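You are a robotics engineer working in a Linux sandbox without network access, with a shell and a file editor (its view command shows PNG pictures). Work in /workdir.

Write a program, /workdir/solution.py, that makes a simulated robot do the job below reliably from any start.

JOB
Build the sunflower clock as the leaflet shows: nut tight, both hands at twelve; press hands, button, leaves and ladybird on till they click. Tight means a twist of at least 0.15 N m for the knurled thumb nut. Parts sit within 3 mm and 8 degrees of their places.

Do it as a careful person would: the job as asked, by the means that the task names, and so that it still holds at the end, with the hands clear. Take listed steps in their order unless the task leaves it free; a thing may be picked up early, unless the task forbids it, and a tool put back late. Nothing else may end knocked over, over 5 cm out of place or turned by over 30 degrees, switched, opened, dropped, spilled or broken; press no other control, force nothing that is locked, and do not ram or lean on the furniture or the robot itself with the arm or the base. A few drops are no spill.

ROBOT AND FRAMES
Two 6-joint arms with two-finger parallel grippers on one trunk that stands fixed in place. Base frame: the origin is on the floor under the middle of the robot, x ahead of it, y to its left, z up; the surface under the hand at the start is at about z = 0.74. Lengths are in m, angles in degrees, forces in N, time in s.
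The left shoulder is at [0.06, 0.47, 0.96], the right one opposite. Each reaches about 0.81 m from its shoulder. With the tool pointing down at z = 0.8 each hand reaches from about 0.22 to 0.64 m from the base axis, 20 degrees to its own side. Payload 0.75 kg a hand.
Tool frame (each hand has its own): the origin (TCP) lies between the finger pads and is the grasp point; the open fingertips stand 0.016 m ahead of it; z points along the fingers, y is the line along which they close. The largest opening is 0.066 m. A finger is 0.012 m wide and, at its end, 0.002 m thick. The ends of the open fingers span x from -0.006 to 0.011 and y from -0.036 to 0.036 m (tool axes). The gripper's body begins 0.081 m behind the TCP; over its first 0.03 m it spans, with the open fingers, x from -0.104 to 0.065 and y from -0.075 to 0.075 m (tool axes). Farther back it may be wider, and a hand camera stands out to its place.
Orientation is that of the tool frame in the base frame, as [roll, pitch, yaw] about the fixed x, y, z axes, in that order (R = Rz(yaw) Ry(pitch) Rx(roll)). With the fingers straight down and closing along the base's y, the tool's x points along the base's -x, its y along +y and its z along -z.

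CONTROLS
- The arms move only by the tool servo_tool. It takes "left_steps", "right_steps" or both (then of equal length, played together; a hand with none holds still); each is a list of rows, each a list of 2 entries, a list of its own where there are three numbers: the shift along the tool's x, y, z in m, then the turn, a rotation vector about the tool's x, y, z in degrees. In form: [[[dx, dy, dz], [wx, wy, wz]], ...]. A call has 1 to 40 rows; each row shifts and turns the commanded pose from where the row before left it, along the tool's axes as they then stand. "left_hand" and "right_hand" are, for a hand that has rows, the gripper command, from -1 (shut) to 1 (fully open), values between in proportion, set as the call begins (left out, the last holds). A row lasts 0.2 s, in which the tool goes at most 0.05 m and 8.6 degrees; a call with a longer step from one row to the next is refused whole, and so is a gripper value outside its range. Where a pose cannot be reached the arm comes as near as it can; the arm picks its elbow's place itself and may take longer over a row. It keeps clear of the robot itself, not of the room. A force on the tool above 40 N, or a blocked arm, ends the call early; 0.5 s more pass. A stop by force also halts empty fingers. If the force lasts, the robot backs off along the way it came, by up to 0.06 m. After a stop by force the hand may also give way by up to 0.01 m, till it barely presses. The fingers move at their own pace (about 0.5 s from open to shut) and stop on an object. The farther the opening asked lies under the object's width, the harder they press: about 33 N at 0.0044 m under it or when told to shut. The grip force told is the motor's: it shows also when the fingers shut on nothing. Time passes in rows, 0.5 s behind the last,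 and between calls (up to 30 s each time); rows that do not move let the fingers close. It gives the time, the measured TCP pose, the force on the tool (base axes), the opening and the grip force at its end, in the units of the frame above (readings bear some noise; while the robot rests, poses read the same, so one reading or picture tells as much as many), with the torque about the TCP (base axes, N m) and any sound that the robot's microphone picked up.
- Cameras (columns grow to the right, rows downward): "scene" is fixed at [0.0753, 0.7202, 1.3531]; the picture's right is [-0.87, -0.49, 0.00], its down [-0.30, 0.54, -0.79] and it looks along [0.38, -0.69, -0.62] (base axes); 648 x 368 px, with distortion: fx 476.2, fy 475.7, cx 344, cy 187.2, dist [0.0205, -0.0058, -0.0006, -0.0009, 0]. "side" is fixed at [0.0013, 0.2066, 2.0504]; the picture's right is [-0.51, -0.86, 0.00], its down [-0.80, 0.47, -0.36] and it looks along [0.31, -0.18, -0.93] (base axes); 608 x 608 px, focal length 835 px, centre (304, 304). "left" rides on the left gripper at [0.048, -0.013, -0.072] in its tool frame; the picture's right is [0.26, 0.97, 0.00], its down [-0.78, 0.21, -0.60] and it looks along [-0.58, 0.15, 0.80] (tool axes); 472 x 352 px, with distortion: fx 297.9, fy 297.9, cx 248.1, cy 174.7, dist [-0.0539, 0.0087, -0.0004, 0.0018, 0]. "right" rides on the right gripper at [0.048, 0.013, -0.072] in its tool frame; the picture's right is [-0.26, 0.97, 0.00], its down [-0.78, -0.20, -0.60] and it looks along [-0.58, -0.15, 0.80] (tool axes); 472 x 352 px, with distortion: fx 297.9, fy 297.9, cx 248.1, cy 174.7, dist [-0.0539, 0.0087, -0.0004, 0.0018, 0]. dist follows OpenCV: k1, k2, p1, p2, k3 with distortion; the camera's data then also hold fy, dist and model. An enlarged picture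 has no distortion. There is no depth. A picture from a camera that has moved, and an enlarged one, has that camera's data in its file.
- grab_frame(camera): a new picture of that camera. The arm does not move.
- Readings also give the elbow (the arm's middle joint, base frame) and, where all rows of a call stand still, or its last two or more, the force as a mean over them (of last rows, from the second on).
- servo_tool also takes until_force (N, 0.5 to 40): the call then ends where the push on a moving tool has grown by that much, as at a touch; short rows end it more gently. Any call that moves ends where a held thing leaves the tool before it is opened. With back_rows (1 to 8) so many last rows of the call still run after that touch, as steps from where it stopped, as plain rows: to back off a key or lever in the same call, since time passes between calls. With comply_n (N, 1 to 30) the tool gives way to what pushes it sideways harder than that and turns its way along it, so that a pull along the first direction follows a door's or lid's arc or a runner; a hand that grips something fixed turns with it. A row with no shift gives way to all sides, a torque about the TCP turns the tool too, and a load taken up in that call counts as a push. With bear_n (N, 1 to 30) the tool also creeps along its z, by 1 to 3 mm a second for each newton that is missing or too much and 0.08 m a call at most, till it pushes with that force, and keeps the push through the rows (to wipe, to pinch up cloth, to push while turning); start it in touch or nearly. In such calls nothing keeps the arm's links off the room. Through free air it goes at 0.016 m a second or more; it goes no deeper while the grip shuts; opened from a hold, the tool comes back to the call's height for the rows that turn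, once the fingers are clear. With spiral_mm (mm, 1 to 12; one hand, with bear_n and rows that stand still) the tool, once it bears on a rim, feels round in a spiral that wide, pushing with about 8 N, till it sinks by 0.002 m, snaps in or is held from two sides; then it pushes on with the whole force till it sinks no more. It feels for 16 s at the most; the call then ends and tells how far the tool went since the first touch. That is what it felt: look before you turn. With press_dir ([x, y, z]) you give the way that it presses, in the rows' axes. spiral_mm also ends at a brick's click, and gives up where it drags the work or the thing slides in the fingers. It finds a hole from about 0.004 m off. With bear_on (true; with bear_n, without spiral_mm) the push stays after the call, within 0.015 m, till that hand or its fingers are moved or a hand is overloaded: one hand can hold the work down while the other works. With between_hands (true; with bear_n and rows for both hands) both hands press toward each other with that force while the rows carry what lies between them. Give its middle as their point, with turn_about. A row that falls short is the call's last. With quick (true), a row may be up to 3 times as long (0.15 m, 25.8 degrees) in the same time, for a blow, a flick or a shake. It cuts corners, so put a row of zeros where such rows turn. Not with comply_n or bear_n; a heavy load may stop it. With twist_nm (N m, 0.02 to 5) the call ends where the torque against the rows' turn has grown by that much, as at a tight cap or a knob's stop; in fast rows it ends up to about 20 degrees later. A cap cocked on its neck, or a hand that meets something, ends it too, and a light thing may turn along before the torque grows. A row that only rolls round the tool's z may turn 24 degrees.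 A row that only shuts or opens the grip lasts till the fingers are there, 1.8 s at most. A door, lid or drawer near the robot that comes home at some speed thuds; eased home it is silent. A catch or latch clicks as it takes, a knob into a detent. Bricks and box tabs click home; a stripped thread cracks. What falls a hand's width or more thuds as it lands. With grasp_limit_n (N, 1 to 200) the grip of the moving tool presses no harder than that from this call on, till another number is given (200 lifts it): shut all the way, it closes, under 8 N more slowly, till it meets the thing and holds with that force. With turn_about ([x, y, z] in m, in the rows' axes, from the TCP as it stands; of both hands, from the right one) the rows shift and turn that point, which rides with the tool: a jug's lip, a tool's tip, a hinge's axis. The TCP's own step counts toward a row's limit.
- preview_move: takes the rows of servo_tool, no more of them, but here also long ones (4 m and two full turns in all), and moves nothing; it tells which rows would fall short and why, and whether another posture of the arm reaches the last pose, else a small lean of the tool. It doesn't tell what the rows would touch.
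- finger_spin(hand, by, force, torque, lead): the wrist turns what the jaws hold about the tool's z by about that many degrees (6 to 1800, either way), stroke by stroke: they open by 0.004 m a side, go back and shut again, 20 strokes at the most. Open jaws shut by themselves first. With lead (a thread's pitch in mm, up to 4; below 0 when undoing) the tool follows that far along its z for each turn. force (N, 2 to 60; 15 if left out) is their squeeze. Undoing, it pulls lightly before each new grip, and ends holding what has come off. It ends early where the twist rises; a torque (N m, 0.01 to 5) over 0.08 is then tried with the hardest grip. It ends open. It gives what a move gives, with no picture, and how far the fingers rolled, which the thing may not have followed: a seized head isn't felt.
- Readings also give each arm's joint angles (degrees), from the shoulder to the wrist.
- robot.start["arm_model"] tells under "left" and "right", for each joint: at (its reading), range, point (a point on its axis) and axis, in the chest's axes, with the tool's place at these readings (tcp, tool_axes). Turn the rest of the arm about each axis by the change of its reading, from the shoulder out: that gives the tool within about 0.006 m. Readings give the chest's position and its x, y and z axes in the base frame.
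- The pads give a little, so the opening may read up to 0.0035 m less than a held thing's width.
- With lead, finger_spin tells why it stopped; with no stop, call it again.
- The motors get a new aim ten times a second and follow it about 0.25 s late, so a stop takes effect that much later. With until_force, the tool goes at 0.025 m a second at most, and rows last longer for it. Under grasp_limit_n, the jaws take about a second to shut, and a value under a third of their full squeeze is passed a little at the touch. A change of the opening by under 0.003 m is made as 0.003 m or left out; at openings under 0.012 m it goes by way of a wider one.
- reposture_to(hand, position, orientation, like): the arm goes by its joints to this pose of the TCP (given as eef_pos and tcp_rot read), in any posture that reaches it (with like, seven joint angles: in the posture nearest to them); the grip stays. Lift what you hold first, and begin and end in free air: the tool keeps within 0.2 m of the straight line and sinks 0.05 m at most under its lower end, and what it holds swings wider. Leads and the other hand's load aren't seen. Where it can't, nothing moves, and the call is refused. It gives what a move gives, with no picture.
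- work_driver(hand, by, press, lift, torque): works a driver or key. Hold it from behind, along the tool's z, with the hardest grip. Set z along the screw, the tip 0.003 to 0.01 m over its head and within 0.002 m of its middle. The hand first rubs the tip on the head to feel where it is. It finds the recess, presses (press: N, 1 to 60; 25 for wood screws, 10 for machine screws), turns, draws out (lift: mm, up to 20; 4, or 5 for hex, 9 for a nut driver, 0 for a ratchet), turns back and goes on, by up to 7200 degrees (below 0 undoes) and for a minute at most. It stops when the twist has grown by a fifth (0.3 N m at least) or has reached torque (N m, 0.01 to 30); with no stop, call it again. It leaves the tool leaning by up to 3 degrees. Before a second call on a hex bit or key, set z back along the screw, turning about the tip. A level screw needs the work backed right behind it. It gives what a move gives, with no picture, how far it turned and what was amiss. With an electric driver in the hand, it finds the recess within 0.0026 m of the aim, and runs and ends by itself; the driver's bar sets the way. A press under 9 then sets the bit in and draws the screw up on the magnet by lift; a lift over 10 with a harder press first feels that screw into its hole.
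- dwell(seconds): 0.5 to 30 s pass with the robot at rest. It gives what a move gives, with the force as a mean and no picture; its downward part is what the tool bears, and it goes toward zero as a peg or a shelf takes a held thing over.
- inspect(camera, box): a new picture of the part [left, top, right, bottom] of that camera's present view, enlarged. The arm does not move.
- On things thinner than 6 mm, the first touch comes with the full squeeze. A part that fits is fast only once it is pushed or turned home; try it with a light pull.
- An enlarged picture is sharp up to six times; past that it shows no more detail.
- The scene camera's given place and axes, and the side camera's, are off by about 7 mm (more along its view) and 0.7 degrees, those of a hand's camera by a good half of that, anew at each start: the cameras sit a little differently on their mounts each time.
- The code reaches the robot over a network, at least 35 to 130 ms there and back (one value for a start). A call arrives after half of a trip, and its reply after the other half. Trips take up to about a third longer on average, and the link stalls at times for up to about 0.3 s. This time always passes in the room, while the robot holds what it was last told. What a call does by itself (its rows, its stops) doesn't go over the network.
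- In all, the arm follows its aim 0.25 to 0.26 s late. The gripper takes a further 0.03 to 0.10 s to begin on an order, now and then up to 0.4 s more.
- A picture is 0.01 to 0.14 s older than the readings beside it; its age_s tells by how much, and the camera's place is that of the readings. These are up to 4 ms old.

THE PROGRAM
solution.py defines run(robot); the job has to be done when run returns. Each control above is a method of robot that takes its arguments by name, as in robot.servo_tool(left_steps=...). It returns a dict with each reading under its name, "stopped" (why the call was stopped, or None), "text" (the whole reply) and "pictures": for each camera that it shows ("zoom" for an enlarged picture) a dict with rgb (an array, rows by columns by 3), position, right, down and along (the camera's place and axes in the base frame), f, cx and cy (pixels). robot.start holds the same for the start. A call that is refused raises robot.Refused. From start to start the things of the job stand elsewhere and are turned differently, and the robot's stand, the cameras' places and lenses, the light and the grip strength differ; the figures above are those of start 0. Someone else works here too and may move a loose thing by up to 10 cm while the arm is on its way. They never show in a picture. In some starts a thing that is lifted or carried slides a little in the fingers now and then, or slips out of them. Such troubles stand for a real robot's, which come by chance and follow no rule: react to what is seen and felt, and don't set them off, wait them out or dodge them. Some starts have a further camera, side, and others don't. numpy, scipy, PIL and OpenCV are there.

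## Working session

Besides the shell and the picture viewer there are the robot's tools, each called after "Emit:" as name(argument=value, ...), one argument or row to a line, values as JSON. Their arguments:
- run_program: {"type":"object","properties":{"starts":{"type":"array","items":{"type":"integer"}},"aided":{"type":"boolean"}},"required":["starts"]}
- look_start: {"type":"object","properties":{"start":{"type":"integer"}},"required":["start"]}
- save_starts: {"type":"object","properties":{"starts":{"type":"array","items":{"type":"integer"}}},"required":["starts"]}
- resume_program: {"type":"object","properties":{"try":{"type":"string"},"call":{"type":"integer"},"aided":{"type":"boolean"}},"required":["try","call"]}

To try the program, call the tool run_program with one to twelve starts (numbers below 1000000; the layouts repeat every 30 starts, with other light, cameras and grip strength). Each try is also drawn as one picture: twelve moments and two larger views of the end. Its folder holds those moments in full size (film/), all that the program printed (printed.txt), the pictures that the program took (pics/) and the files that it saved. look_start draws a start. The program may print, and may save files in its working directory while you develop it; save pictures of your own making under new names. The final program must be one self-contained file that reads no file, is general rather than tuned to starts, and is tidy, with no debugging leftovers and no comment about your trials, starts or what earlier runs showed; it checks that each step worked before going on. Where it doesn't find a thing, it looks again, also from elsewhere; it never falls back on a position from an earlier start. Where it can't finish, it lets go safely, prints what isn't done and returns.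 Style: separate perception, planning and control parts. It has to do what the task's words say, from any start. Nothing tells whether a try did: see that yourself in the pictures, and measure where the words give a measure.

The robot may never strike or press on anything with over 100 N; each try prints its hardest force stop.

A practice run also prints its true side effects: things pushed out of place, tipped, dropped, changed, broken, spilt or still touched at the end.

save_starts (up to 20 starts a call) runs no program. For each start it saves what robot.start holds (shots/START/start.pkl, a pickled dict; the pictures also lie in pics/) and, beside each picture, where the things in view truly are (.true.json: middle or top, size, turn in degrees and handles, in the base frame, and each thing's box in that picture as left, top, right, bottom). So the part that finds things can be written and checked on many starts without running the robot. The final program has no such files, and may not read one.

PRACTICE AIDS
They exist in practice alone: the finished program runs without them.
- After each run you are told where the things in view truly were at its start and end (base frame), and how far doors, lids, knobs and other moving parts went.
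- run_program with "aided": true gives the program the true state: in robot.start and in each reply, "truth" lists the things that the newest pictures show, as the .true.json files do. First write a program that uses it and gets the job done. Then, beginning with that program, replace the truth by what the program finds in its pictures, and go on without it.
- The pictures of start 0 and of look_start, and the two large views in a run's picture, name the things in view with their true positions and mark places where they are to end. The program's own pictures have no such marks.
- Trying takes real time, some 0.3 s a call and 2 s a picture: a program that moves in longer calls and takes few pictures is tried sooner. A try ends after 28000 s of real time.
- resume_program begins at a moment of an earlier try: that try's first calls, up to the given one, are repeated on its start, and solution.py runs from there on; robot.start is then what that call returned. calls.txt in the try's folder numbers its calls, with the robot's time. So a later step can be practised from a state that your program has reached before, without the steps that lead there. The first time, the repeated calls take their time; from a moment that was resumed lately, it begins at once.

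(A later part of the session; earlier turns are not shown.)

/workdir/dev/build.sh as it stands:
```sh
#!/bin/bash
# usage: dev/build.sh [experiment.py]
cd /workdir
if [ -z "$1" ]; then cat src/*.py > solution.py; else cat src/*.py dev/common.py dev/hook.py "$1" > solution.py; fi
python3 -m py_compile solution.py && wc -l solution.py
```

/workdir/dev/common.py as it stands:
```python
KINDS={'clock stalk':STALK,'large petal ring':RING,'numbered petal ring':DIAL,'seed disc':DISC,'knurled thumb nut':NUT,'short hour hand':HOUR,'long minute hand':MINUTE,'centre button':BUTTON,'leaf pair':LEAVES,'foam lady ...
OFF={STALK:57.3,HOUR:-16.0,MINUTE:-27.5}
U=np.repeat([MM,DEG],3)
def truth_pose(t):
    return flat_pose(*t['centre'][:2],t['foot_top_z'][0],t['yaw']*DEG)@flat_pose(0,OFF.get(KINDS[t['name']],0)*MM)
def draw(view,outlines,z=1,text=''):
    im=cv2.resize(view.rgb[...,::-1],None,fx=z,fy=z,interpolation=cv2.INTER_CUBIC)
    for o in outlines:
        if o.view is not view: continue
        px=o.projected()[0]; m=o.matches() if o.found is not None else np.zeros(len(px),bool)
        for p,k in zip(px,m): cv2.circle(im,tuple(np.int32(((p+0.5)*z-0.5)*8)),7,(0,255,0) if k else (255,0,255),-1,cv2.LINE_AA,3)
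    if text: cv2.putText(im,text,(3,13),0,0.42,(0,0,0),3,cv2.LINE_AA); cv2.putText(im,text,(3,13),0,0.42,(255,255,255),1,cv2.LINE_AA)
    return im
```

```bash
cd /workdir; cat src/25_scene.py
```

```text
# =============================================================================
# Perception: what is where
# =============================================================================

class Part(Body):
    """A part of the kit. Its frame rides on nothing while it lies loose, else on a hand or on the stalk."""
    NOWHERE = pose_of((0, 0, -1))

    def __init__(self, kind):
        super().__init__(kind.solids, Frame(self.NOWHERE))
        self.kind = kind
        self.certainty = 0.0

    @property
    def pose(self):
        return self.frame.world()

    @property
    def loose(self):
        return self.frame.parent is None

    @property
    def seated(self):
        return self.frame.anchor is not None

    def forget(self):
        self.frame.attach(None)
        self.frame.local, self.certainty = self.NOWHERE, 0.0

    def lay_flat(self):
        self.frame.attach(None)
        self.frame.local = flat_pose(*self.pose[:2, 3], TABLE_Z, yaw_of(self.pose))

    def on_post(self, height):
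        """Its pose on the stalk at that height, if it is centred and level."""
        return flat_pose(*self.kind.seat_pose()[:2, 3], height, yaw_of(self.frame.local))

    def swivels(self):
        """Starts for a fit, in case a part has turned about its hub: that alone would bear a wrong turn out."""
        angles = np.setdiff1d(np.arange(-36, 37, 6), 0) if self.kind.has_hub else ()
        return [{self.frame: self.frame.local @ flat_pose(0, 0, 0, angle * DEG)} for angle in angles]

    def lies_right(self, leeway):
        """Whether the part lies on its post as the leaflet shows, and at most so many mm too high."""
        pose = self.frame.local
        offset = (pose - self.on_post(self.kind.rest * MM))[:3, 3] / MM
        return (norm(offset[:2]) < 2.2 and -2.5 < offset[2] < leeway and abs(self.kind.misturn(yaw_of(pose))) < 7 * DEG
                and tilt_of(pose) < (3.5 if self.radius > 0.025 else 7) * DEG)

    def check_seat(self, clicked):
        """Counts the part as seated if it lies right, and returns that. Till it clicks, it stands a little proud."""
        sits = self.lies_right(0.7 if self.kind.clicks and not clicked else 1.8)
        self.frame.anchor = self.on_post(self.kind.rest * MM) if sits else None
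        return sits


def is_askew(pose):
    return tilt_of(pose) > 4 * DEG


def is_aloft(pose):
    """Whether a loose part at that pose lies on or against another thing."""
    return pose[2, 3] > TABLE_Z + 5 * MM or is_askew(pose)


def along_sight(eye, point, height):
    """The point at that height above the table that lies behind or before the given one."""
    return eye + (point - eye) * (TABLE_Z + height - eye[2]) / (point[2] - eye[2])


@dataclass
class Sighting:
    """Where a hand saw a loose part."""
    arm: object
    joints: np.ndarray
    part: Part
    relative: np.ndarray    # the part's pose in the tool's frame
    certainty: float
    maybe_aloft: bool

    def pose(self, bias):
        return self.arm.kinematics.pose(self.joints + bias) @ self.relative

    def place(self):
        """The part's pose. One that lies on the table is where the line of sight meets that."""
        pose = self.pose(self.arm.bias)
        if self.maybe_aloft and is_aloft(pose):
            return pose
        eye = apply(pose @ inverse(self.relative), self.arm.camera.local[:3, 3])
        return flat_pose(*along_sight(eye, pose[:3, 3], 0), yaw_of(pose))


def joint_biases(arms, sightings):
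    """How far each joint's reading is off, so that all sightings of a part have it flat on the table, at one place."""
    parts = list(dict.fromkeys(sighting.part for sighting in sightings))
    noise = np.r_[1.5, 1.5, 1, 0.5, 0.5, 0.3] * np.repeat([MM, DEG], 3)

    def residuals(values):
        biases, places = dict(zip(arms, values[:12].reshape(2, 6))), dict(zip(parts, values[12:].reshape(-1, 3)))
        misses = []
        for sighting in sightings:
            pose, (x, y, yaw) = sighting.pose(biases[sighting.arm]), places[sighting.part]
            misses.append(np.r_[pose[:3, 3] - (x, y, TABLE_Z), pose[:2, 2], wrap(yaw_of(pose) - yaw, 30 * DEG)] / noise)
        return np.r_[np.ravel(misses), values[:12] / np.radians(np.tile([2, 1, 2, 3, 3, 4], 2))]

    values = np.r_[arms[0].bias, arms[1].bias, np.ravel([(*p.pose[:2, 3], yaw_of(p.pose)) for p in parts])]
    for loss in ('soft_l1', 'cauchy'):
        values = least_squares(residuals, values, loss=loss, f_scale=1.5, x_scale=0.01, max_nfev=15).x
    return values[:12].reshape(2, 6)


def surroundings(parts, margin):
    hull = np.vstack([part.world_hull() for part in parts])
    return np.vstack([hull + margin * heading(angle) for angle in np.arange(4) * np.pi / 2])


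def perches(base):
    """Level poses, spread over the top of a part."""
    one_per_cell = {tuple(np.round(top / 0.014)): top for top in apply(base.pose, base.kind.skin)}
    return [pose_of(top) for top in one_per_cell.values()]


def slants(part, pose, eye):
    """Poses in which the part looks about as it does in the given one: nearer or farther, level or leaning."""
    leans = [np.eye(3), *(turn(14 * DEG * heading(angle)) for angle in np.arange(6) * np.pi / 3)]
    return [pose_of(along_sight(eye, apply(pose, part.middle), height), lean @ pose[:3, :3]) @ pose_of(-part.middle)
            for height, lean in itertools.product(np.arange(0.015, 0.1, 0.02), leans)]


def lying(shift, turn_by):
    """The slack of a thing that lies flat."""
    return [shift, shift, 1e-3, 1e-3, 1e-3, turn_by]


def floating(shift, turn_by):
    return [shift] * 3 + [turn_by] * 3


TOOL_SLACK = floating(1.5, 0.4)
SEAT_SLACK = [0.3, 0.3, 0.1, 0.1, 0.1, 1]


class Scene:
    """The parts and the other things on the table, as the hands' cameras show them."""

    def __init__(self, arms):
        self.arms = arms
        self.parts = {kind: Part(kind) for kind in KIT}
        self.stalk = self.parts[STALK]
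        self.table_colours = {}
        self.sightings, self.glances = [], []
        self.biases_known = False
        self.strangers = np.zeros((0, 2))

    def known(self):
        return [part for part in self.parts.values() if part.certainty]

    def hiders(self):
        return [*self.known(), *(body for arm in self.arms for body in arm.bodies)]

    def riding(self, frame):
        return [part for part in self.parts.values() if part.frame.parent is frame]

    def group(self, part):
        """The part and what is seated on it."""
        return [part, *(rider for rider in self.riding(part.frame) if rider.seated)]

    def is_past(self, part, gate):
        """Whether the part has surely gone over the gate of its post at that height."""
        pose = inverse(self.stalk.pose) @ part.pose
        lifted_side = pose[2, 3] + 0.15 * part.radius * tilt_of(pose)
        return (lifted_side < gate - part.kind.bite * MM and tilt_of(pose) < 12 * DEG
                and norm((pose - part.kind.seat_pose())[:2, 3]) < 4.5 * MM)

    def is_round_post(self, part):
        """Whether the part lies so near the axis of its post that this must go through its hole."""
        pose = inverse(self.stalk.pose) @ part.pose
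        return part.certainty > 0 and norm((pose - part.kind.seat_pose())[:2, 3]) < max(0.2 * part.radius, 7 * MM)

    def colour_view(self, arm, view):
        if arm not in self.table_colours:
            self.table_colours[arm] = table_colour(view)
        return ColourView(view, self.table_colours[arm])

    def calibrate(self, arm, slack):
        """Finds how the camera sits on the hand from where it sees the fingers."""
        fingers = list(arm.fingers.values())
        view = arm.picture()
        fit = Fit([view], [fingers], self.hiders(), {arm.camera: floating(slack, 0.1 * slack)})
        if slack > 1:
            fit.catch(0.012, 0).refine((20, 12, 8))
        return fit.refine((5, 3, 2)).keep(0.75)

    # -- finding things -----------------------------------------------------------------------------------------------

    def forget_loose(self):
        """Forgets the loose parts. The stalk, which others may hide, counts as lying where it did till it is seen."""
        self.sightings, self.glances = [], []
        self.stalk.certainty = min(self.stalk.certainty, 0.3)
        for part in self.parts.values():
            if part.loose and part is not self.stalk:
                part.forget()

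    def review_clock(self):
        """Counts parts that lie round their posts as brought there. If the clock does not look as it should, and no
        nut holds it together, its parts may have been knocked off their seats.
        """
        for kind in STEPS:
            if self.parts[kind].loose and self.is_round_post(self.parts[kind]):
                self.parts[kind].frame.attach(self.stalk.frame)
        if self.stalk in self.doubtful() and self.parts[NUT].loose:
            for rider in self.riding(self.stalk.frame):
                rider.frame.anchor = None

    def doubtful(self):
        return [part for part in self.parts.values() if part.loose and part.certainty < 0.7]

    def spot(self, arm):
        """Looks for the loose parts in what the hand's camera shows now, and keeps the likeliest place of each."""
        colours = self.colour_view(arm, arm.picture())
        self.glances.append((arm, arm.joints, colours))
        for part in sorted(self.parts.values(), key=lambda part: -part.radius):
            for pose in self.candidates(part, colours) if part.loose else ():
                wanted = self.is_landmark(part) and norm(pose[:3, 3] - part.pose[:3, 3]) < 0.05
                if (wanted or part.certainty < 0.85) and not self.taken(pose[:3, 3], part):
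                    self.examine(arm, part, pose)

    def spot_aloft(self, arm):
        """Looks for doubtful parts on or against others: by colour and, as brass hardly shows on yellow, by edges."""
        for part in self.doubtful():
            if self.riding(part.frame):
                continue
            colours = self.colour_view(arm, arm.picture())
            searches = [slants(part, shifted(pose, 0.03 * UP), colours.view.eye())
                        for pose in colours.candidates(part.kind, 0.03)[:2]]
            if 'ochre' in part.kind.colours:
                searches += [perches(base) for base in self.known() if base.radius > 0.025]
            for poses in searches:
                if part in self.doubtful():
                    self.try_poses(arm, part, poses)

    def try_poses(self, arm, part, poses):
        """Fits the part from each of these poses, and examines the best outcome."""
        before, hiders, trials = part.frame.local, [*{*self.hiders(), part}], []
        view = arm.picture(np.vstack([apply(pose, part.hull) for pose in poses]))
        for pose in poses:
            part.frame.local = pose
            fit = Fit([view], [[part]], hiders, {part.frame: floating(8, 8)}).catch(0.012).refine((10, 6, 3))
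            trials.append((fit.agreement([part]), part.pose))
        part.frame.local = before
        agreement, pose = max(trials, key=lambda trial: trial[0])
        if agreement > 0.45:
            self.examine(arm, part, pose, maybe_aloft=True)

    def candidates(self, part, colours):
        """Where the part may lie. A stalk that bears petals shows by them, and its turn by the green of its stem."""
        group = self.group(part)
        if len(group) == 1:
            return colours.candidates(part.kind)[:3]
        petals, before, turns = RING if self.parts[DIAL].loose else DIAL, part.frame.local, []
        heads = colours.candidates(petals, petals.rest * MM)[:2]
        for pose, other in itertools.product(heads, (np.eye(4), *PETAL_TURNS)):
            part.frame.local = pose @ other
            turns.append((colours.share(part, part.kind.colours, [*self.hiders(), *group]), part.pose))
        part.frame.local = before
        return [pose for green, pose in sorted(turns, key=lambda item: -item[0])[:2] if green > 0.3]

    def is_landmark(self, part):
        """Whether sightings of the part are to tell the joints' biases."""
        return part.radius > 0.05 and not self.biases_known

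    def taken(self, point, asker):
        """Whether a surely known part covers that point of the table."""
        return any(norm(apply(part.pose, part.kind.skin)[:, :2] - point[:2]).min() < 6 * MM for part in self.known()
                   if part.certainty > 0.75 and self.stalk not in (part, asker) and part is not asker)

    def examine(self, arm, part, pose, maybe_aloft=False):
        """Takes the part to lie near that pose, if an enlarged picture bears that out better than its last place."""
        before, group = part.frame.local, self.group(part)
        part.frame.local = pose
        view = arm.picture(surroundings(group, 0.015))
        hiders = [*{*self.hiders(), *group}]
        rise, lean = (8, 8) if maybe_aloft else (6, 3) if self.is_landmark(part) else (1, 0.2)
        slack = {part.frame: [10, 10, rise, lean, lean, 10]}
        Fit([view], [group], hiders, slack).catch(0.012).refine((14, 10, 6, 4))
        clear = self.choose_turn(view, part, hiders)
        fit = Fit([view], [group], hiders, slack).refine((4, 2))
        whole = sum(len(Outline(view, body, [part, *self.riding(part.frame)]).points) for body in group)
        shown = fit.support(group, view)[1] / max(whole, 1)
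        colour = self.colour_view(arm, view).share(part, part.kind.colours, hiders)
        certainty = fit.agreement(group) * min(1, 0.3 + shown) * min(1, 0.4 + colour) * (1 if clear else 0.65)
        relative, part.frame.local = inverse(arm.pose) @ part.pose, before
        if certainty > 0.5:
            self.add(Sighting(arm, arm.joints, part, relative, certainty, maybe_aloft))

    def choose_turn(self, view, part, hiders):
        """Gives the part that one of its lookalike poses which clearly fits best; returns whether there is one."""
        trials, found, group = [], part.pose, self.group(part)
        for other in (np.eye(4), *part.kind.lookalikes):
            part.frame.local = found @ other
            fit = Fit([view], [group], hiders, {part.frame: lying(3, 3)}).refine((6, 3))
            trials.append((fit.agreement(group), part.pose))
        (best, pose), *others = sorted(trials, key=lambda trial: -trial[0])
        clear = all(best - agreement > 0.02 for agreement, _ in others)
        part.frame.local = pose if clear else found
        return clear

    def add(self, sighting):
        """Places each part by its best sighting, with the joints' biases that fit the landmarks best."""
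        self.sightings.append(sighting)
        self.place_sighted()
        sure = [seen for seen in self.sightings if self.is_landmark(seen.part) and seen.certainty > 0.7
                and norm(seen.place()[:3, 3] - seen.part.pose[:3, 3]) < 0.05]
        if any(seen is sighting for seen in sure):
            for arm, bias in zip(self.arms, joint_biases(self.arms, sure)):
                arm.reset(bias)
            self.place_sighted()

    def place_sighted(self):
        for sighting in sorted(self.sightings, key=lambda sighting: sighting.certainty):
            sighting.part.frame.local, sighting.part.certainty = sighting.place(), sighting.certainty

    def map_strangers(self):
        """Notes where coloured things stand that are no part of the kit."""
        vivid, bare = np.zeros(MAP_SHAPE, bool), np.zeros(MAP_SHAPE, bool)
        while self.glances:
            arm, joints, colours = self.glances.pop()
            colours.view.frame = Frame(arm.kinematics.pose(joints + arm.bias) @ arm.camera.local)
            mask = 1 - colours.mask(PLAIN)
            _, blobs = cv2.connectedComponents(mask)
            pixels = colours.view.project(np.vstack([apply(p.pose, p.kind.skin) for p in self.known()]))
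            columns, rows = np.round(pixels[colours.view.inside(pixels)]).astype(int).T
            mask[np.isin(blobs, blobs[rows, columns])] = 0
            vivid |= cv2.morphologyEx(colours.from_above(mask, 0), cv2.MORPH_OPEN, disc_mask(5 * MM)) > 0
            bare |= cv2.erode(colours.from_above(colours.mask(['table']), 0), disc_mask(8 * MM)) > 0
        self.strangers = MAP_CORNER + np.argwhere((vivid & ~bare)[::3, ::3])[:, ::-1] * 3 * CELL

    # -- measuring things that are about where they are expected ------------------------------------------------------

    def sight(self, arm, part, doubt, slack=None, tool_slack=TOOL_SLACK):
        """Measures a resting part, which may be that far off, and the hand's pose with it."""
        if part.frame.parent is self.stalk.frame:
            return self.sight(arm, self.stalk, doubt) and self.find_on_post([arm], part)
        group = self.group(part)
        view = arm.picture(surroundings(group, doubt + 5 * MM))
        slack = slack or (floating if is_aloft(part.pose) else lying)(doubt / MM, 3)
        fit = Fit([view], [group], self.hiders(), {part.frame: slack, arm.tool: tool_slack})
        return fit.solve(doubt, 8 * DEG).keep(0.5 if len(group) == 1 else 0.45)

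    def keeps_turn(self, arm, part):
        """Whether a part that has just been measured lies the way round that it was taken to."""
        before = part.pose
        if part.loose and part.kind.lookalikes:
            self.choose_turn(arm.picture(surroundings([part], 5 * MM)), part, self.hiders())
        return abs(yaw_of(inverse(before) @ part.pose)) < 15 * DEG

    def sight_held(self, arm, part, doubt):
        """Measures how a part sits in the hand. One view hardly tells its depth, so that is left to its swing."""
        group = self.group(part)
        view = arm.picture(surroundings(group, doubt + 3 * MM))
        slack = floating(doubt / MM, 1.5 * doubt / MM)
        slack[2] = 0.15 + slack[3] * DEG * norm(part.frame.local[:3, 3] - FINGERTIPS) / MM
        fit = Fit([view], [group], self.hiders(), {part.frame: slack}).solve(doubt, 8 * DEG, further=part.swivels())
        return fit.keep(0.5 if part.kind.period else 0.4)

    def watch(self, arms, part, slack, guesses=()):
        """Measures a part against the clock, from the hand that handles it and maybe from the side.

        Returns the hands whose pictures bear the result out, each with how well it does so for the part.
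        """
        if self.stalk.loose:
            self.stalk.lay_flat()
        clock = [built for built in self.group(self.stalk) if built is not part]
        post = self.stalk.pose @ part.kind.seat_pose()
        around = apply(post, np.c_[circle(0.032, 8), np.zeros(8)])
        near = [point + offset for point in (post[:3, 3], part.pose[:3, 3]) for offset in (-0.015 * UP, 0.02 * UP)]
        crops = np.vstack([around, around - 0.02 * UP, surroundings([part], 3 * MM)]), np.vstack([around, near])
        views = {arm: arm.picture(crop) for arm, crop in zip(arms, crops)}
        slacks = {**{built.frame: SEAT_SLACK for built in clock}, **{arm.tool: TOOL_SLACK for arm in arms},
                  self.stalk.frame: [1, 1, 0.2, 0.3, 0.3, 0.7], part.frame: slack}
        starts = [{part.frame: guess} for guess in guesses]
        for witnesses in dict.fromkeys([tuple(arms), *zip(arms)]):
            fit = Fit([views[arm] for arm in witnesses], [[part], clock], self.hiders(), slacks)
            if fit.solve(5 * MM, starts=starts, further=part.swivels()).keep(0.45):
                return {arm: fit.support([part], views[arm])[0] for arm in witnesses}
        return {}

    def find_on_post(self, arms, part):
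        """Measures a part that is left on its post: it rests on its seat, is caught above that, or hangs askew."""
        last, anchor = part.frame.local, part.frame.anchor
        caught = [part.on_post(gate * MM) for gate in part.kind.gates if gate < part.kind.tip]
        part.frame.local = part.frame.anchor = part.on_post(part.kind.rest * MM)
        witnesses = self.watch(arms, part, [0.5, 0.5, 10, 3, 3, 3], [last, *caught])
        if not witnesses or (part.radius > 0.05 and is_askew(part.frame.local)):
            part.frame.local, part.frame.anchor = part.frame.local if witnesses else last, None
            witnesses = self.watch(arms, part, floating(5, 6)) or witnesses
        part.frame.anchor = anchor
        return witnesses
```

```bash
cd /workdir; dev/build.sh; awk 'length>120' solution.py | wc -l; python3 -m pyflakes solution.py 2>&1 | head; cp solution.py old/solution_043.py; rm -rf old/src_k; cp -r src old/src_k
```

```text
2497 solution.py
0
python3.13: No module named pyflakes
```

Emit:
run_program(
  starts=[142,115,116,117,118,119,120,121,122,123,124,125],
)

```text
start 142: the program ran to its end; ended at 1798 s after 1388 calls; force stops 1, the hardest at 40 N; side effects: none; picture: runs/043_start142/film.png
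truly, at the start (base frame, m): clock stalk middle [0.418, 0.078, 0.787], turned -15.0 degrees; large petal ring middle [0.376, 0.309, 0.745], turned -169.0 degrees; numbered petal ring middle [0.422, -0.157, 0.745], turned -178.0 degrees; seed disc middle [0.573, 0.315, 0.746], turned 120.0 degrees; knurled thumb nut middle [0.279, -0.055, 0.745], turned 174.0 degrees; short hour hand middle [0.2, -0.159, 0.745], turned 7.0 degrees; long minute hand middle [0.296, -0.221, 0.745], turned -169.0 degrees; centre button middle [0.521, 0.083, 0.747], turned -73.0 degrees; leaf pair middle [0.231, 0.246, 0.746], turned -80.0 degrees; foam ladybird middle [0.299, 0.137, 0.749], turned -146.0 degrees; leaflet middle [0.665, 0.007, 0.873], turned -91.0 degrees; spire middle [0.232, 0.435, 0.758], turned -90.0 degrees
truly, at the end (base frame, m): clock stalk middle [0.296, 0.061, 0.787], turned -172.0 degrees; large petal ring middle [0.304, 0.004, 0.767], turned -172.0 degrees; numbered petal ring middle [0.303, 0.004, 0.778], turned -173.0 degrees; seed disc middle [0.303, 0.003, 0.79], turned 164.0 degrees; knurled thumb nut middle [0.303, 0.004, 0.801], turned 155.0 degrees; short hour hand middle [0.306, -0.012, 0.814], turned -173.0 degrees; long minute hand middle [0.308, -0.023, 0.824], turned -172.0 degrees; centre button middle [0.303, 0.004, 0.836], turned -49.0 degrees; leaf pair middle [0.289, 0.115, 0.768], turned 6.0 degrees; foam ladybird middle [0.284, 0.146, 0.771], turned -86.0 degrees; onion dome middle [0.282, 0.505, 0.77], turned -90.0 degrees; lotus petal middle [0.408, -0.599, 0.788], turned -90.0 degrees; flower urn middle [0.237, 0.585, 0.776], turned -90.0 degrees; spire middle [0.232, 0.435, 0.758], turned -90.0 degrees; lotus petal middle [0.408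, -0.675, 0.788], turned -90.0 degrees; pavilion roof middle [0.432, 0.495, 0.763], turned -86.0 degrees
The clock is built.

start 115: the program ran to its end; ended at 1456 s after 1180 calls; force stops 0; side effects: none; picture: runs/043_start115/film.png
truly, at the start (base frame, m): clock stalk middle [0.407, -0.027, 0.787], turned -92.0 degrees; large petal ring middle [0.5, 0.204, 0.745], turned -99.0 degrees; numbered petal ring middle [0.5, -0.237, 0.745], turned -96.0 degrees; seed disc middle [0.645, -0.049, 0.746], turned -100.0 degrees; knurled thumb nut middle [0.352, -0.115, 0.745], turned 31.0 degrees; short hour hand middle [0.322, -0.231, 0.745], turned -18.0 degrees; long minute hand middle [0.359, -0.321, 0.745], turned -26.0 degrees; centre button middle [0.561, -0.119, 0.747], turned 13.0 degrees; leaf pair middle [0.346, 0.139, 0.746], turned -91.0 degrees; foam ladybird middle [0.505, 0.075, 0.749], turned -33.0 degrees; spire middle [0.332, 0.335, 0.758], turned -90.0 degrees
truly, at the end (base frame, m): clock stalk middle [0.329, 0.048, 0.787], turned -170.0 degrees; large petal ring middle [0.339, -0.009, 0.767], turned -170.0 degrees; numbered petal ring middle [0.339, -0.009, 0.778], turned -170.0 degrees; seed disc middle [0.339, -0.008, 0.79], turned -94.0 degrees; knurled thumb nut middle [0.339, -0.009, 0.801], turned -32.0 degrees; short hour hand middle [0.343, -0.024, 0.814], turned -169.0 degrees; long minute hand middle [0.344, -0.036, 0.824], turned -170.0 degrees; centre button middle [0.339, -0.009, 0.836], turned 155.0 degrees; leaf pair middle [0.319, 0.102, 0.768], turned 9.0 degrees; foam ladybird middle [0.313, 0.133, 0.771], turned 140.0 degrees; flower urn middle [0.337, 0.485, 0.776], turned -90.0 degrees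; onion dome middle [0.382, 0.405, 0.77], turned -90.0 degrees; spire middle [0.332, 0.335, 0.758], turned -90.0 degrees; pavilion floor middle [0.477, 0.62, 0.754], turned -90.0 degrees; lotus petal middle [0.508, -0.699, 0.788], turned -90.0 degrees; pavilion roof middle [0.532, 0.395, 0.763], turned -86.0 degrees
The clock is built.

start 116: the program ran to its end; ended at 1745 s after 1433 calls; force stops 0; side effects: none; picture: runs/043_start116/film.png
truly, at the start (base frame, m): clock stalk middle [0.481, -0.027, 0.787], turned -94.0 degrees; large petal ring middle [0.612, 0.183, 0.745], turned 85.0 degrees; numbered petal ring middle [0.608, -0.235, 0.745], turned -9.0 degrees; seed disc middle [0.462, 0.118, 0.746], turned -48.0 degrees; knurled thumb nut middle [0.49, -0.145, 0.745], turned -87.0 degrees; short hour hand middle [0.399, -0.189, 0.745], turned 174.0 degrees; long minute hand middle [0.447, -0.279, 0.745], turned 118.0 degrees; centre button middle [0.347, -0.089, 0.747], turned -22.0 degrees; leaf pair middle [0.337, 0.195, 0.746], turned 63.0 degrees; foam ladybird middle [0.555, -0.117, 0.749], turned 140.0 degrees; spire middle [0.382, 0.335, 0.758], turned -90.0 degrees; onion dome middle [0.432, 0.405, 0.77], turned -90.0 degrees
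truly, at the end (base frame, m): clock stalk middle [0.331, 0.047, 0.787], turned -171.0 degrees; large petal ring middle [0.34, -0.009, 0.767], turned -171.0 degrees; numbered petal ring middle [0.34, -0.01, 0.778], turned -172.0 degrees; seed disc middle [0.339, -0.01, 0.79], turned 176.0 degrees; knurled thumb nut middle [0.34, -0.01, 0.801], turned -145.0 degrees; short hour hand middle [0.343, -0.026, 0.814], turned -170.0 degrees; long minute hand middle [0.344, -0.037, 0.824], turned -170.0 degrees; centre button middle [0.34, -0.01, 0.836], turned 176.0 degrees; leaf pair middle [0.322, 0.101, 0.768], turned -172.0 degrees; foam ladybird middle [0.317, 0.132, 0.771], turned 64.0 degrees; flower urn middle [0.387, 0.485, 0.776], turned -90.0 degrees; onion dome middle [0.432, 0.405, 0.77], turned -90.0 degrees; spire middle [0.382, 0.335, 0.758], turned -90.0 degrees; pavilion floor middle [0.527, 0.62, 0.754], turned -90.0 degrees; lotus petal middle [0.558, -0.699, 0.788], turned -90.0 degrees; pavilion roof middle [0.582, 0.395, 0.763], turned -86.0 degrees
Setback: the numbered petal ring is lost from sight.
The clock is built.

start 117: the program ran to its end; ended at 1783 s after 1414 calls; force stops 0; side effects: none; picture: runs/043_start117/film.png
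truly, at the start (base frame, m): clock stalk middle [0.441, 0.001, 0.787], turned -4.0 degrees; large petal ring middle [0.526, 0.298, 0.745], turned 72.0 degrees; numbered petal ring middle [0.592, -0.165, 0.745], turned 84.0 degrees; seed disc middle [0.371, 0.159, 0.746], turned 104.0 degrees; knurled thumb nut middle [0.586, 0.058, 0.745], turned 0.0 degrees; short hour hand middle [0.336, -0.091, 0.745], turned -171.0 degrees; long minute hand middle [0.42, -0.222, 0.745], turned 177.0 degrees; centre button middle [0.45, 0.163, 0.747], turned -177.0 degrees; leaf pair middle [0.333, 0.364, 0.746], turned -171.0 degrees; foam ladybird middle [0.293, 0.039, 0.749], turned 42.0 degrees
truly, at the end (base frame, m): clock stalk middle [0.323, 0.054, 0.787], turned -169.0 degrees; large petal ring middle [0.333, -0.003, 0.767], turned -169.0 degrees; numbered petal ring middle [0.333, -0.003, 0.778], turned -170.0 degrees; seed disc middle [0.333, -0.003, 0.79], turned -123.0 degrees; knurled thumb nut middle [0.333, -0.002, 0.801], turned -12.0 degrees; short hour hand middle [0.337, -0.018, 0.814], turned -168.0 degrees; long minute hand middle [0.339, -0.029, 0.824], turned -169.0 degrees; centre button middle [0.333, -0.002, 0.836], turned 164.0 degrees; leaf pair middle [0.313, 0.108, 0.768], turned -170.0 degrees; foam ladybird middle [0.307, 0.139, 0.771], turned 138.0 degrees; flower urn middle [0.337, 0.585, 0.776], turned -90.0 degrees; onion dome middle [0.382, 0.505, 0.77], turned -90.0 degrees; spire middle [0.332, 0.435, 0.758], turned -90.0 degrees; lotus petal middle [0.508, -0.599, 0.788], turned -90.0 degrees; lotus petal middle [0.508, -0.675, 0.788], turned -90.0 degrees; pavilion roof middle [0.532, 0.495, 0.763], turned -86.0 degrees
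Setback: the thumb nut is lost from sight.
The clock is built.

start 118: the program ran to its end; ended at 1810 s after 1478 calls; force stops 0; side effects: none; picture: runs/043_start118/film.png
truly, at the start (base frame, m): clock stalk middle [0.544, -0.006, 0.787], turned 84.0 degrees; large petal ring middle [0.595, 0.173, 0.745], turned -92.0 degrees; numbered petal ring middle [0.611, -0.168, 0.745], turned -96.0 degrees; seed disc middle [0.453, 0.173, 0.746], turned -86.0 degrees; knurled thumb nut middle [0.362, -0.028, 0.745], turned -73.0 degrees; short hour hand middle [0.429, -0.135, 0.745], turned -51.0 degrees; long minute hand middle [0.479, -0.209, 0.745], turned 141.0 degrees; centre button middle [0.323, 0.079, 0.747], turned 58.0 degrees; leaf pair middle [0.392, 0.348, 0.746], turned 142.0 degrees; foam ladybird middle [0.345, 0.198, 0.749], turned 20.0 degrees; spire middle [0.382, 0.435, 0.758], turned -90.0 degrees; onion dome middle [0.432, 0.505, 0.77], turned -90.0 degrees
truly, at the end (base frame, m): clock stalk middle [0.319, 0.064, 0.787], turned -170.0 degrees; large petal ring middle [0.329, 0.008, 0.767], turned -169.0 degrees; numbered petal ring middle [0.329, 0.008, 0.778], turned -170.0 degrees; seed disc middle [0.329, 0.008, 0.79], turned 33.0 degrees; knurled thumb nut middle [0.329, 0.008, 0.801], turned -11.0 degrees; short hour hand middle [0.332, -0.008, 0.814], turned -170.0 degrees; long minute hand middle [0.334, -0.02, 0.824], turned -169.0 degrees; centre button middle [0.329, 0.008, 0.836], turned -165.0 degrees; leaf pair middle [0.309, 0.118, 0.768], turned -171.0 degrees; foam ladybird middle [0.304, 0.149, 0.771], turned 149.0 degrees; flower urn middle [0.387, 0.585, 0.776], turned -90.0 degrees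; spire middle [0.382, 0.435, 0.758], turned -90.0 degrees; onion dome middle [0.432, 0.505, 0.77], turned -90.0 degrees; lotus petal middle [0.558, -0.599, 0.788], turned -90.0 degrees; lotus petal middle [0.558, -0.675, 0.788], turned -90.0 degrees; pavilion roof middle [0.582, 0.495, 0.763], turned -86.0 degrees
Setback: the numbered petal ring has slid.
The clock is built.

start 119: the program ran to its end; ended at 1513 s after 1133 calls; force stops 0; side effects: none; picture: runs/043_start119/film.png
truly, at the start (base frame, m): clock stalk middle [0.503, 0.134, 0.787], turned 90.0 degrees; large petal ring middle [0.563, 0.313, 0.745], turned -24.0 degrees; numbered petal ring middle [0.569, -0.114, 0.745], turned 44.0 degrees; seed disc middle [0.332, 0.016, 0.746], turned -3.0 degrees; knurled thumb nut middle [0.467, 0.042, 0.745], turned -116.0 degrees; short hour hand middle [0.403, -0.081, 0.745], turned 13.0 degrees; long minute hand middle [0.387, -0.158, 0.745], turned 72.0 degrees; centre button middle [0.423, 0.216, 0.747], turned 63.0 degrees; leaf pair middle [0.376, 0.368, 0.746], turned -137.0 degrees; foam ladybird middle [0.319, 0.127, 0.749], turned -63.0 degrees; spire middle [0.332, 0.485, 0.758], turned -90.0 degrees; onion dome middle [0.382, 0.555, 0.77], turned -90.0 degrees; pavilion roof middle [0.532, 0.545, 0.763], turned -86.0 degrees; flower urn middle [0.337, 0.635, 0.776], turned -90.0 degrees
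truly, at the end (base frame, m): clock stalk middle [0.333, 0.065, 0.787], turned -167.0 degrees; large petal ring middle [0.346, 0.009, 0.767], turned -167.0 degrees; numbered petal ring middle [0.346, 0.009, 0.778], turned -167.0 degrees; seed disc middle [0.346, 0.009, 0.79], turned 23.0 degrees; knurled thumb nut middle [0.346, 0.009, 0.801], turned -38.0 degrees; short hour hand middle [0.35, -0.006, 0.814], turned -167.0 degrees; long minute hand middle [0.352, -0.018, 0.824], turned -168.0 degrees; centre button middle [0.346, 0.009, 0.836], turned 0.0 degrees; leaf pair middle [0.32, 0.118, 0.768], turned -168.0 degrees; foam ladybird middle [0.313, 0.149, 0.771], turned -26.0 degrees; spire middle [0.332, 0.485, 0.758], turned -90.0 degrees; onion dome middle [0.382, 0.555, 0.77], turned -90.0 degrees; flower urn middle [0.337, 0.635, 0.776], turned -90.0 degrees; lotus petal middle [0.508, -0.549, 0.788], turned -90.0 degrees; lotus petal middle [0.508, -0.625, 0.788], turned -90.0 degrees; pavilion roof middle [0.532, 0.545, 0.763], turned -86.0 degrees
The clock is built.

start 120: the program ran to its end; ended at 1561 s after 1152 calls; force stops 0; side effects: none; picture: runs/043_start120/film.png
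truly, at the start (base frame, m): clock stalk middle [0.336, 0.065, 0.787], turned -93.0 degrees; large petal ring middle [0.522, 0.279, 0.745], turned -100.0 degrees; numbered petal ring middle [0.485, -0.177, 0.745], turned 172.0 degrees; seed disc middle [0.336, 0.169, 0.746], turned -101.0 degrees; knurled thumb nut middle [0.376, -0.042, 0.745], turned 170.0 degrees; short hour hand middle [0.286, -0.139, 0.745], turned 30.0 degrees; long minute hand middle [0.371, -0.207, 0.745], turned -9.0 degrees; centre button middle [0.248, -0.061, 0.747], turned 34.0 degrees; leaf pair middle [0.318, 0.29, 0.746], turned -66.0 degrees; foam ladybird middle [0.262, 0.183, 0.749], turned -142.0 degrees; spire middle [0.282, 0.435, 0.758], turned -90.0 degrees
truly, at the end (base frame, m): clock stalk middle [0.278, 0.046, 0.787], turned -171.0 degrees; large petal ring middle [0.286, -0.011, 0.767], turned -171.0 degrees; numbered petal ring middle [0.285, -0.011, 0.778], turned -172.0 degrees; seed disc middle [0.285, -0.011, 0.79], turned 7.0 degrees; knurled thumb nut middle [0.286, -0.011, 0.801], turned 150.0 degrees; short hour hand middle [0.289, -0.027, 0.814], turned -171.0 degrees; long minute hand middle [0.29, -0.038, 0.824], turned -172.0 degrees; centre button middle [0.286, -0.011, 0.836], turned -79.0 degrees; leaf pair middle [0.269, 0.1, 0.768], turned -172.0 degrees; foam ladybird middle [0.265, 0.131, 0.771], turned -105.0 degrees; onion dome middle [0.332, 0.505, 0.77], turned -90.0 degrees; spire middle [0.282, 0.435, 0.758], turned -90.0 degrees; lotus petal middle [0.458, -0.599, 0.788], turned -90.0 degrees; lotus petal middle [0.458, -0.675, 0.788], turned -90.0 degrees; pavilion roof middle [0.482, 0.495, 0.763], turned -86.0 degrees; petal rack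 middle [0.497, -0.675, 0.753], turned -90.0 degrees
The clock is built.

start 121: the program ran to its end; ended at 1507 s after 1107 calls; force stops 0; side effects: none; picture: runs/043_start121/film.png
truly, at the start (base frame, m): clock stalk middle [0.364, 0.036, 0.787], turned -89.0 degrees; large petal ring middle [0.531, 0.193, 0.745], turned 11.0 degrees; numbered petal ring middle [0.523, -0.136, 0.745], turned -86.0 degrees; seed disc middle [0.317, 0.285, 0.746], turned 89.0 degrees; knurled thumb nut middle [0.305, -0.044, 0.745], turned -68.0 degrees; short hour hand middle [0.413, -0.206, 0.745], turned -12.0 degrees; long minute hand middle [0.264, -0.144, 0.745], turned 138.0 degrees; centre button middle [0.246, 0.167, 0.747], turned 95.0 degrees; leaf pair middle [0.339, 0.171, 0.746], turned -87.0 degrees; foam ladybird middle [0.468, 0.317, 0.749], turned -104.0 degrees; spire middle [0.282, 0.435, 0.758], turned -90.0 degrees; onion dome middle [0.332, 0.505, 0.77], turned -90.0 degrees; pavilion roof middle [0.482, 0.495, 0.763], turned -86.0 degrees; leaflet middle [0.741, 0.003, 0.873], turned -89.0 degrees
truly, at the end (base frame, m): clock stalk middle [0.294, 0.054, 0.787], turned -171.0 degrees; large petal ring middle [0.303, -0.002, 0.767], turned -171.0 degrees; numbered petal ring middle [0.303, -0.002, 0.778], turned -171.0 degrees; seed disc middle [0.302, -0.002, 0.79], turned -127.0 degrees; knurled thumb nut middle [0.303, -0.002, 0.801], turned 77.0 degrees; short hour hand middle [0.306, -0.018, 0.814], turned -170.0 degrees; long minute hand middle [0.308, -0.029, 0.824], turned -170.0 degrees; centre button middle [0.303, -0.002, 0.836], turned 58.0 degrees; leaf pair middle [0.285, 0.108, 0.768], turned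 9.0 degrees; foam ladybird middle [0.28, 0.14, 0.771], turned 15.0 degrees; flower urn middle [0.287, 0.585, 0.776], turned -90.0 degrees; onion dome middle [0.332, 0.505, 0.77], turned -90.0 degrees; spire middle [0.282, 0.435, 0.758], turned -90.0 degrees; lotus petal middle [0.458, -0.599, 0.788], turned -90.0 degrees; lotus petal middle [0.458, -0.675, 0.788], turned -90.0 degrees; pavilion roof middle [0.482, 0.495, 0.763], turned -86.0 degrees
The clock is built.

start 122: the program ran to its end; ended at 1639 s after 1203 calls; force stops 0; side effects: none; picture: runs/043_start122/film.png
truly, at the start (base frame, m): clock stalk middle [0.455, 0.1, 0.787], turned -90.0 degrees; large petal ring middle [0.588, 0.319, 0.745], turned 87.0 degrees; numbered petal ring middle [0.614, -0.143, 0.745], turned 91.0 degrees; seed disc middle [0.492, -0.006, 0.746], turned 44.0 degrees; knurled thumb nut middle [0.606, 0.038, 0.745], turned -170.0 degrees; short hour hand middle [0.48, -0.112, 0.745], turned 25.0 degrees; long minute hand middle [0.354, -0.143, 0.745], turned 99.0 degrees; centre button middle [0.384, 0.214, 0.747], turned -25.0 degrees; leaf pair middle [0.41, 0.319, 0.746], turned -94.0 degrees; foam ladybird middle [0.332, 0.227, 0.749], turned -158.0 degrees
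truly, at the end (base frame, m): clock stalk middle [0.335, 0.05, 0.787], turned -168.0 degrees; large petal ring middle [0.347, -0.006, 0.767], turned -167.0 degrees; numbered petal ring middle [0.347, -0.006, 0.778], turned -169.0 degrees; seed disc middle [0.347, -0.006, 0.79], turned 101.0 degrees; knurled thumb nut middle [0.347, -0.006, 0.801], turned 133.0 degrees; short hour hand middle [0.35, -0.021, 0.814], turned -167.0 degrees; long minute hand middle [0.353, -0.032, 0.824], turned -168.0 degrees; centre button middle [0.347, -0.006, 0.836], turned -120.0 degrees; leaf pair middle [0.323, 0.104, 0.768], turned 11.0 degrees; foam ladybird middle [0.317, 0.135, 0.771], turned 19.0 degrees; spire middle [0.382, 0.485, 0.758], turned -90.0 degrees; onion dome middle [0.432, 0.555, 0.77], turned -90.0 degrees; lotus petal middle [0.558, -0.549, 0.788], turned -90.0 degrees; lotus petal middle [0.558, -0.625, 0.788], turned -90.0 degrees; lotus petal middle [0.558, -0.701, 0.788], turned -90.0 degrees; pavilion roof middle [0.582, 0.545, 0.763], turned -86.0 degrees
The clock is built.

start 123: the program ran to its end; ended at 1561 s after 1283 calls; force stops 0; side effects: none; picture: runs/043_start123/film.png
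truly, at the start (base frame, m): clock stalk middle [0.373, 0.063, 0.787], turned -95.0 degrees; large petal ring middle [0.411, 0.26, 0.745], turned 81.0 degrees; numbered petal ring middle [0.491, -0.115, 0.745], turned 167.0 degrees; seed disc middle [0.554, 0.093, 0.746], turned 77.0 degrees; knurled thumb nut middle [0.347, -0.049, 0.745], turned -138.0 degrees; short hour hand middle [0.303, -0.127, 0.745], turned -10.0 degrees; long minute hand middle [0.291, -0.206, 0.745], turned 133.0 degrees; centre button middle [0.285, -0.028, 0.747], turned 41.0 degrees; leaf pair middle [0.238, 0.227, 0.746], turned -108.0 degrees; foam ladybird middle [0.302, 0.392, 0.749], turned 83.0 degrees
truly, at the end (base frame, m): clock stalk middle [0.303, 0.064, 0.787], turned -166.0 degrees; large petal ring middle [0.316, 0.008, 0.767], turned -167.0 degrees; numbered petal ring middle [0.316, 0.008, 0.778], turned -167.0 degrees; seed disc middle [0.316, 0.008, 0.79], turned 153.0 degrees; knurled thumb nut middle [0.316, 0.008, 0.801], turned 167.0 degrees; short hour hand middle [0.32, -0.007, 0.814], turned -166.0 degrees; long minute hand middle [0.322, -0.019, 0.824], turned -167.0 degrees; centre button middle [0.316, 0.008, 0.836], turned 27.0 degrees; leaf pair middle [0.29, 0.117, 0.768], turned 13.0 degrees; foam ladybird middle [0.282, 0.148, 0.771], turned 114.0 degrees; flower urn middle [0.287, 0.585, 0.776], turned -90.0 degrees; onion dome middle [0.332, 0.505, 0.77], turned -90.0 degrees; spire middle [0.282, 0.435, 0.758], turned -90.0 degrees; lotus petal middle [0.458, -0.599, 0.788], turned -90.0 degrees; lotus petal middle [0.458, -0.675, 0.788], turned -90.0 degrees; pavilion roof middle [0.482, 0.495, 0.763], turned -86.0 degrees
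The clock is built.

start 124: the program ran to its end; ended at 1384 s after 1141 calls; force stops 0; side effects: none; picture: runs/043_start124/film.png
truly, at the start (base frame, m): clock stalk middle [0.476, -0.086, 0.787], turned -115.0 degrees; large petal ring middle [0.524, 0.114, 0.745], turned 83.0 degrees; numbered petal ring middle [0.524, -0.319, 0.745], turned -108.0 degrees; seed disc middle [0.291, -0.005, 0.746], turned -40.0 degrees; knurled thumb nut middle [0.266, -0.188, 0.745], turned -170.0 degrees; short hour hand middle [0.341, -0.23, 0.745], turned 46.0 degrees; long minute hand middle [0.34, -0.326, 0.745], turned -93.0 degrees; centre button middle [0.256, 0.089, 0.747], turned 25.0 degrees; leaf pair middle [0.262, 0.241, 0.746], turned -81.0 degrees; foam ladybird middle [0.389, 0.192, 0.749], turned -133.0 degrees; spire middle [0.282, 0.335, 0.758], turned -90.0 degrees; lotus petal middle [0.458, -0.699, 0.788], turned -90.0 degrees; leaflet middle [0.738, -0.078, 0.873], turned -91.0 degrees
truly, at the end (base frame, m): clock stalk middle [0.304, 0.069, 0.787], turned -170.0 degrees; large petal ring middle [0.315, 0.013, 0.767], turned -169.0 degrees; numbered petal ring middle [0.315, 0.013, 0.778], turned -170.0 degrees; seed disc middle [0.314, 0.013, 0.79], turned 54.0 degrees; knurled thumb nut middle [0.315, 0.013, 0.801], turned -25.0 degrees; short hour hand middle [0.317, -0.003, 0.814], turned -170.0 degrees; long minute hand middle [0.319, -0.014, 0.824], turned -170.0 degrees; centre button middle [0.315, 0.013, 0.836], turned 48.0 degrees; leaf pair middle [0.294, 0.123, 0.768], turned -170.0 degrees; foam ladybird middle [0.289, 0.154, 0.771], turned -50.0 degrees; flower urn middle [0.287, 0.485, 0.776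], turned -90.0 degrees; onion dome middle [0.332, 0.405, 0.77], turned -90.0 degrees; spire middle [0.282, 0.335, 0.758], turned -90.0 degrees; lotus petal middle [0.458, -0.699, 0.788], turned -90.0 degrees; pavilion roof middle [0.482, 0.395, 0.763], turned -86.0 degrees; lotus petal middle [0.458, -0.775, 0.788], turned -90.0 degrees
The clock is built.

start 125: the program ran to its end; ended at 1417 s after 1134 calls; force stops 0; side effects: none; picture: runs/043_start125/film.png
truly, at the start (base frame, m): clock stalk middle [0.349, 0.015, 0.787], turned -89.0 degrees; large petal ring middle [0.476, 0.231, 0.745], turned -103.0 degrees; numbered petal ring middle [0.511, -0.22, 0.745], turned 65.0 degrees; seed disc middle [0.518, -0.037, 0.746], turned -109.0 degrees; knurled thumb nut middle [0.251, -0.077, 0.745], turned 17.0 degrees; short hour hand middle [0.273, -0.151, 0.745], turned -28.0 degrees; long minute hand middle [0.334, -0.251, 0.745], turned -166.0 degrees; centre button middle [0.341, -0.107, 0.747], turned 56.0 degrees; leaf pair middle [0.278, 0.272, 0.746], turned 56.0 degrees; foam ladybird middle [0.325, 0.128, 0.749], turned 11.0 degrees; spire middle [0.282, 0.385, 0.758], turned -90.0 degrees; leaflet middle [0.752, 0.054, 0.873], turned -96.0 degrees; onion dome middle [0.332, 0.455, 0.77], turned -90.0 degrees
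truly, at the end (base frame, m): clock stalk middle [0.308, 0.06, 0.787], turned -169.0 degrees; large petal ring middle [0.319, 0.004, 0.767], turned -169.0 degrees; numbered petal ring middle [0.319, 0.003, 0.778], turned -169.0 degrees; seed disc middle [0.318, 0.004, 0.79], turned -13.0 degrees; knurled thumb nut middle [0.319, 0.004, 0.801], turned 151.0 degrees; short hour hand middle [0.322, -0.012, 0.814], turned -170.0 degrees; long minute hand middle [0.324, -0.023, 0.824], turned -170.0 degrees; centre button middle [0.319, 0.004, 0.836], turned -38.0 degrees; leaf pair middle [0.298, 0.114, 0.768], turned 9.0 degrees; foam ladybird middle [0.292, 0.146, 0.771], turned -8.0 degrees; flower urn middle [0.287, 0.535, 0.776], turned -90.0 degrees; onion dome middle [0.332, 0.455, 0.77], turned -90.0 degrees; spire middle [0.282, 0.385, 0.758], turned -90.0 degrees; lotus petal middle [0.458, -0.649, 0.788], turned -90.0 degrees; pavilion roof middle [0.482, 0.445, 0.763], turned -86.0 degrees; lotus petal middle [0.458, -0.725, 0.788], turned -90.0 degrees
The clock is built.
```

```bash
cd /workdir; ls runs/043_start142 runs/043_start142/film; head -5 runs/043_start142/calls.txt | cut -c1-250; grep -n -i 'stop\|force' runs/043_start142/calls.txt | grep -v 'twist\|bear_n' | cut -c1-250 | head -20
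```

```text
runs/043_start142:
calls.txt
film
film.png
pics
printed.txt
solution.py

runs/043_start142/film:
00_0s.png
01_47s.png
02_94s.png
03_170s.png
04_276s.png
05_424s.png
06_618s.png
07_763s.png
08_944s.png
09_1226s.png
10_1510s.png
11_1798s.png
1 1.0 s servo_tool
2 2.1 s dwell
3 2.2 s inspect
4 3.5 s servo_tool
5 4.7 s dwell
```

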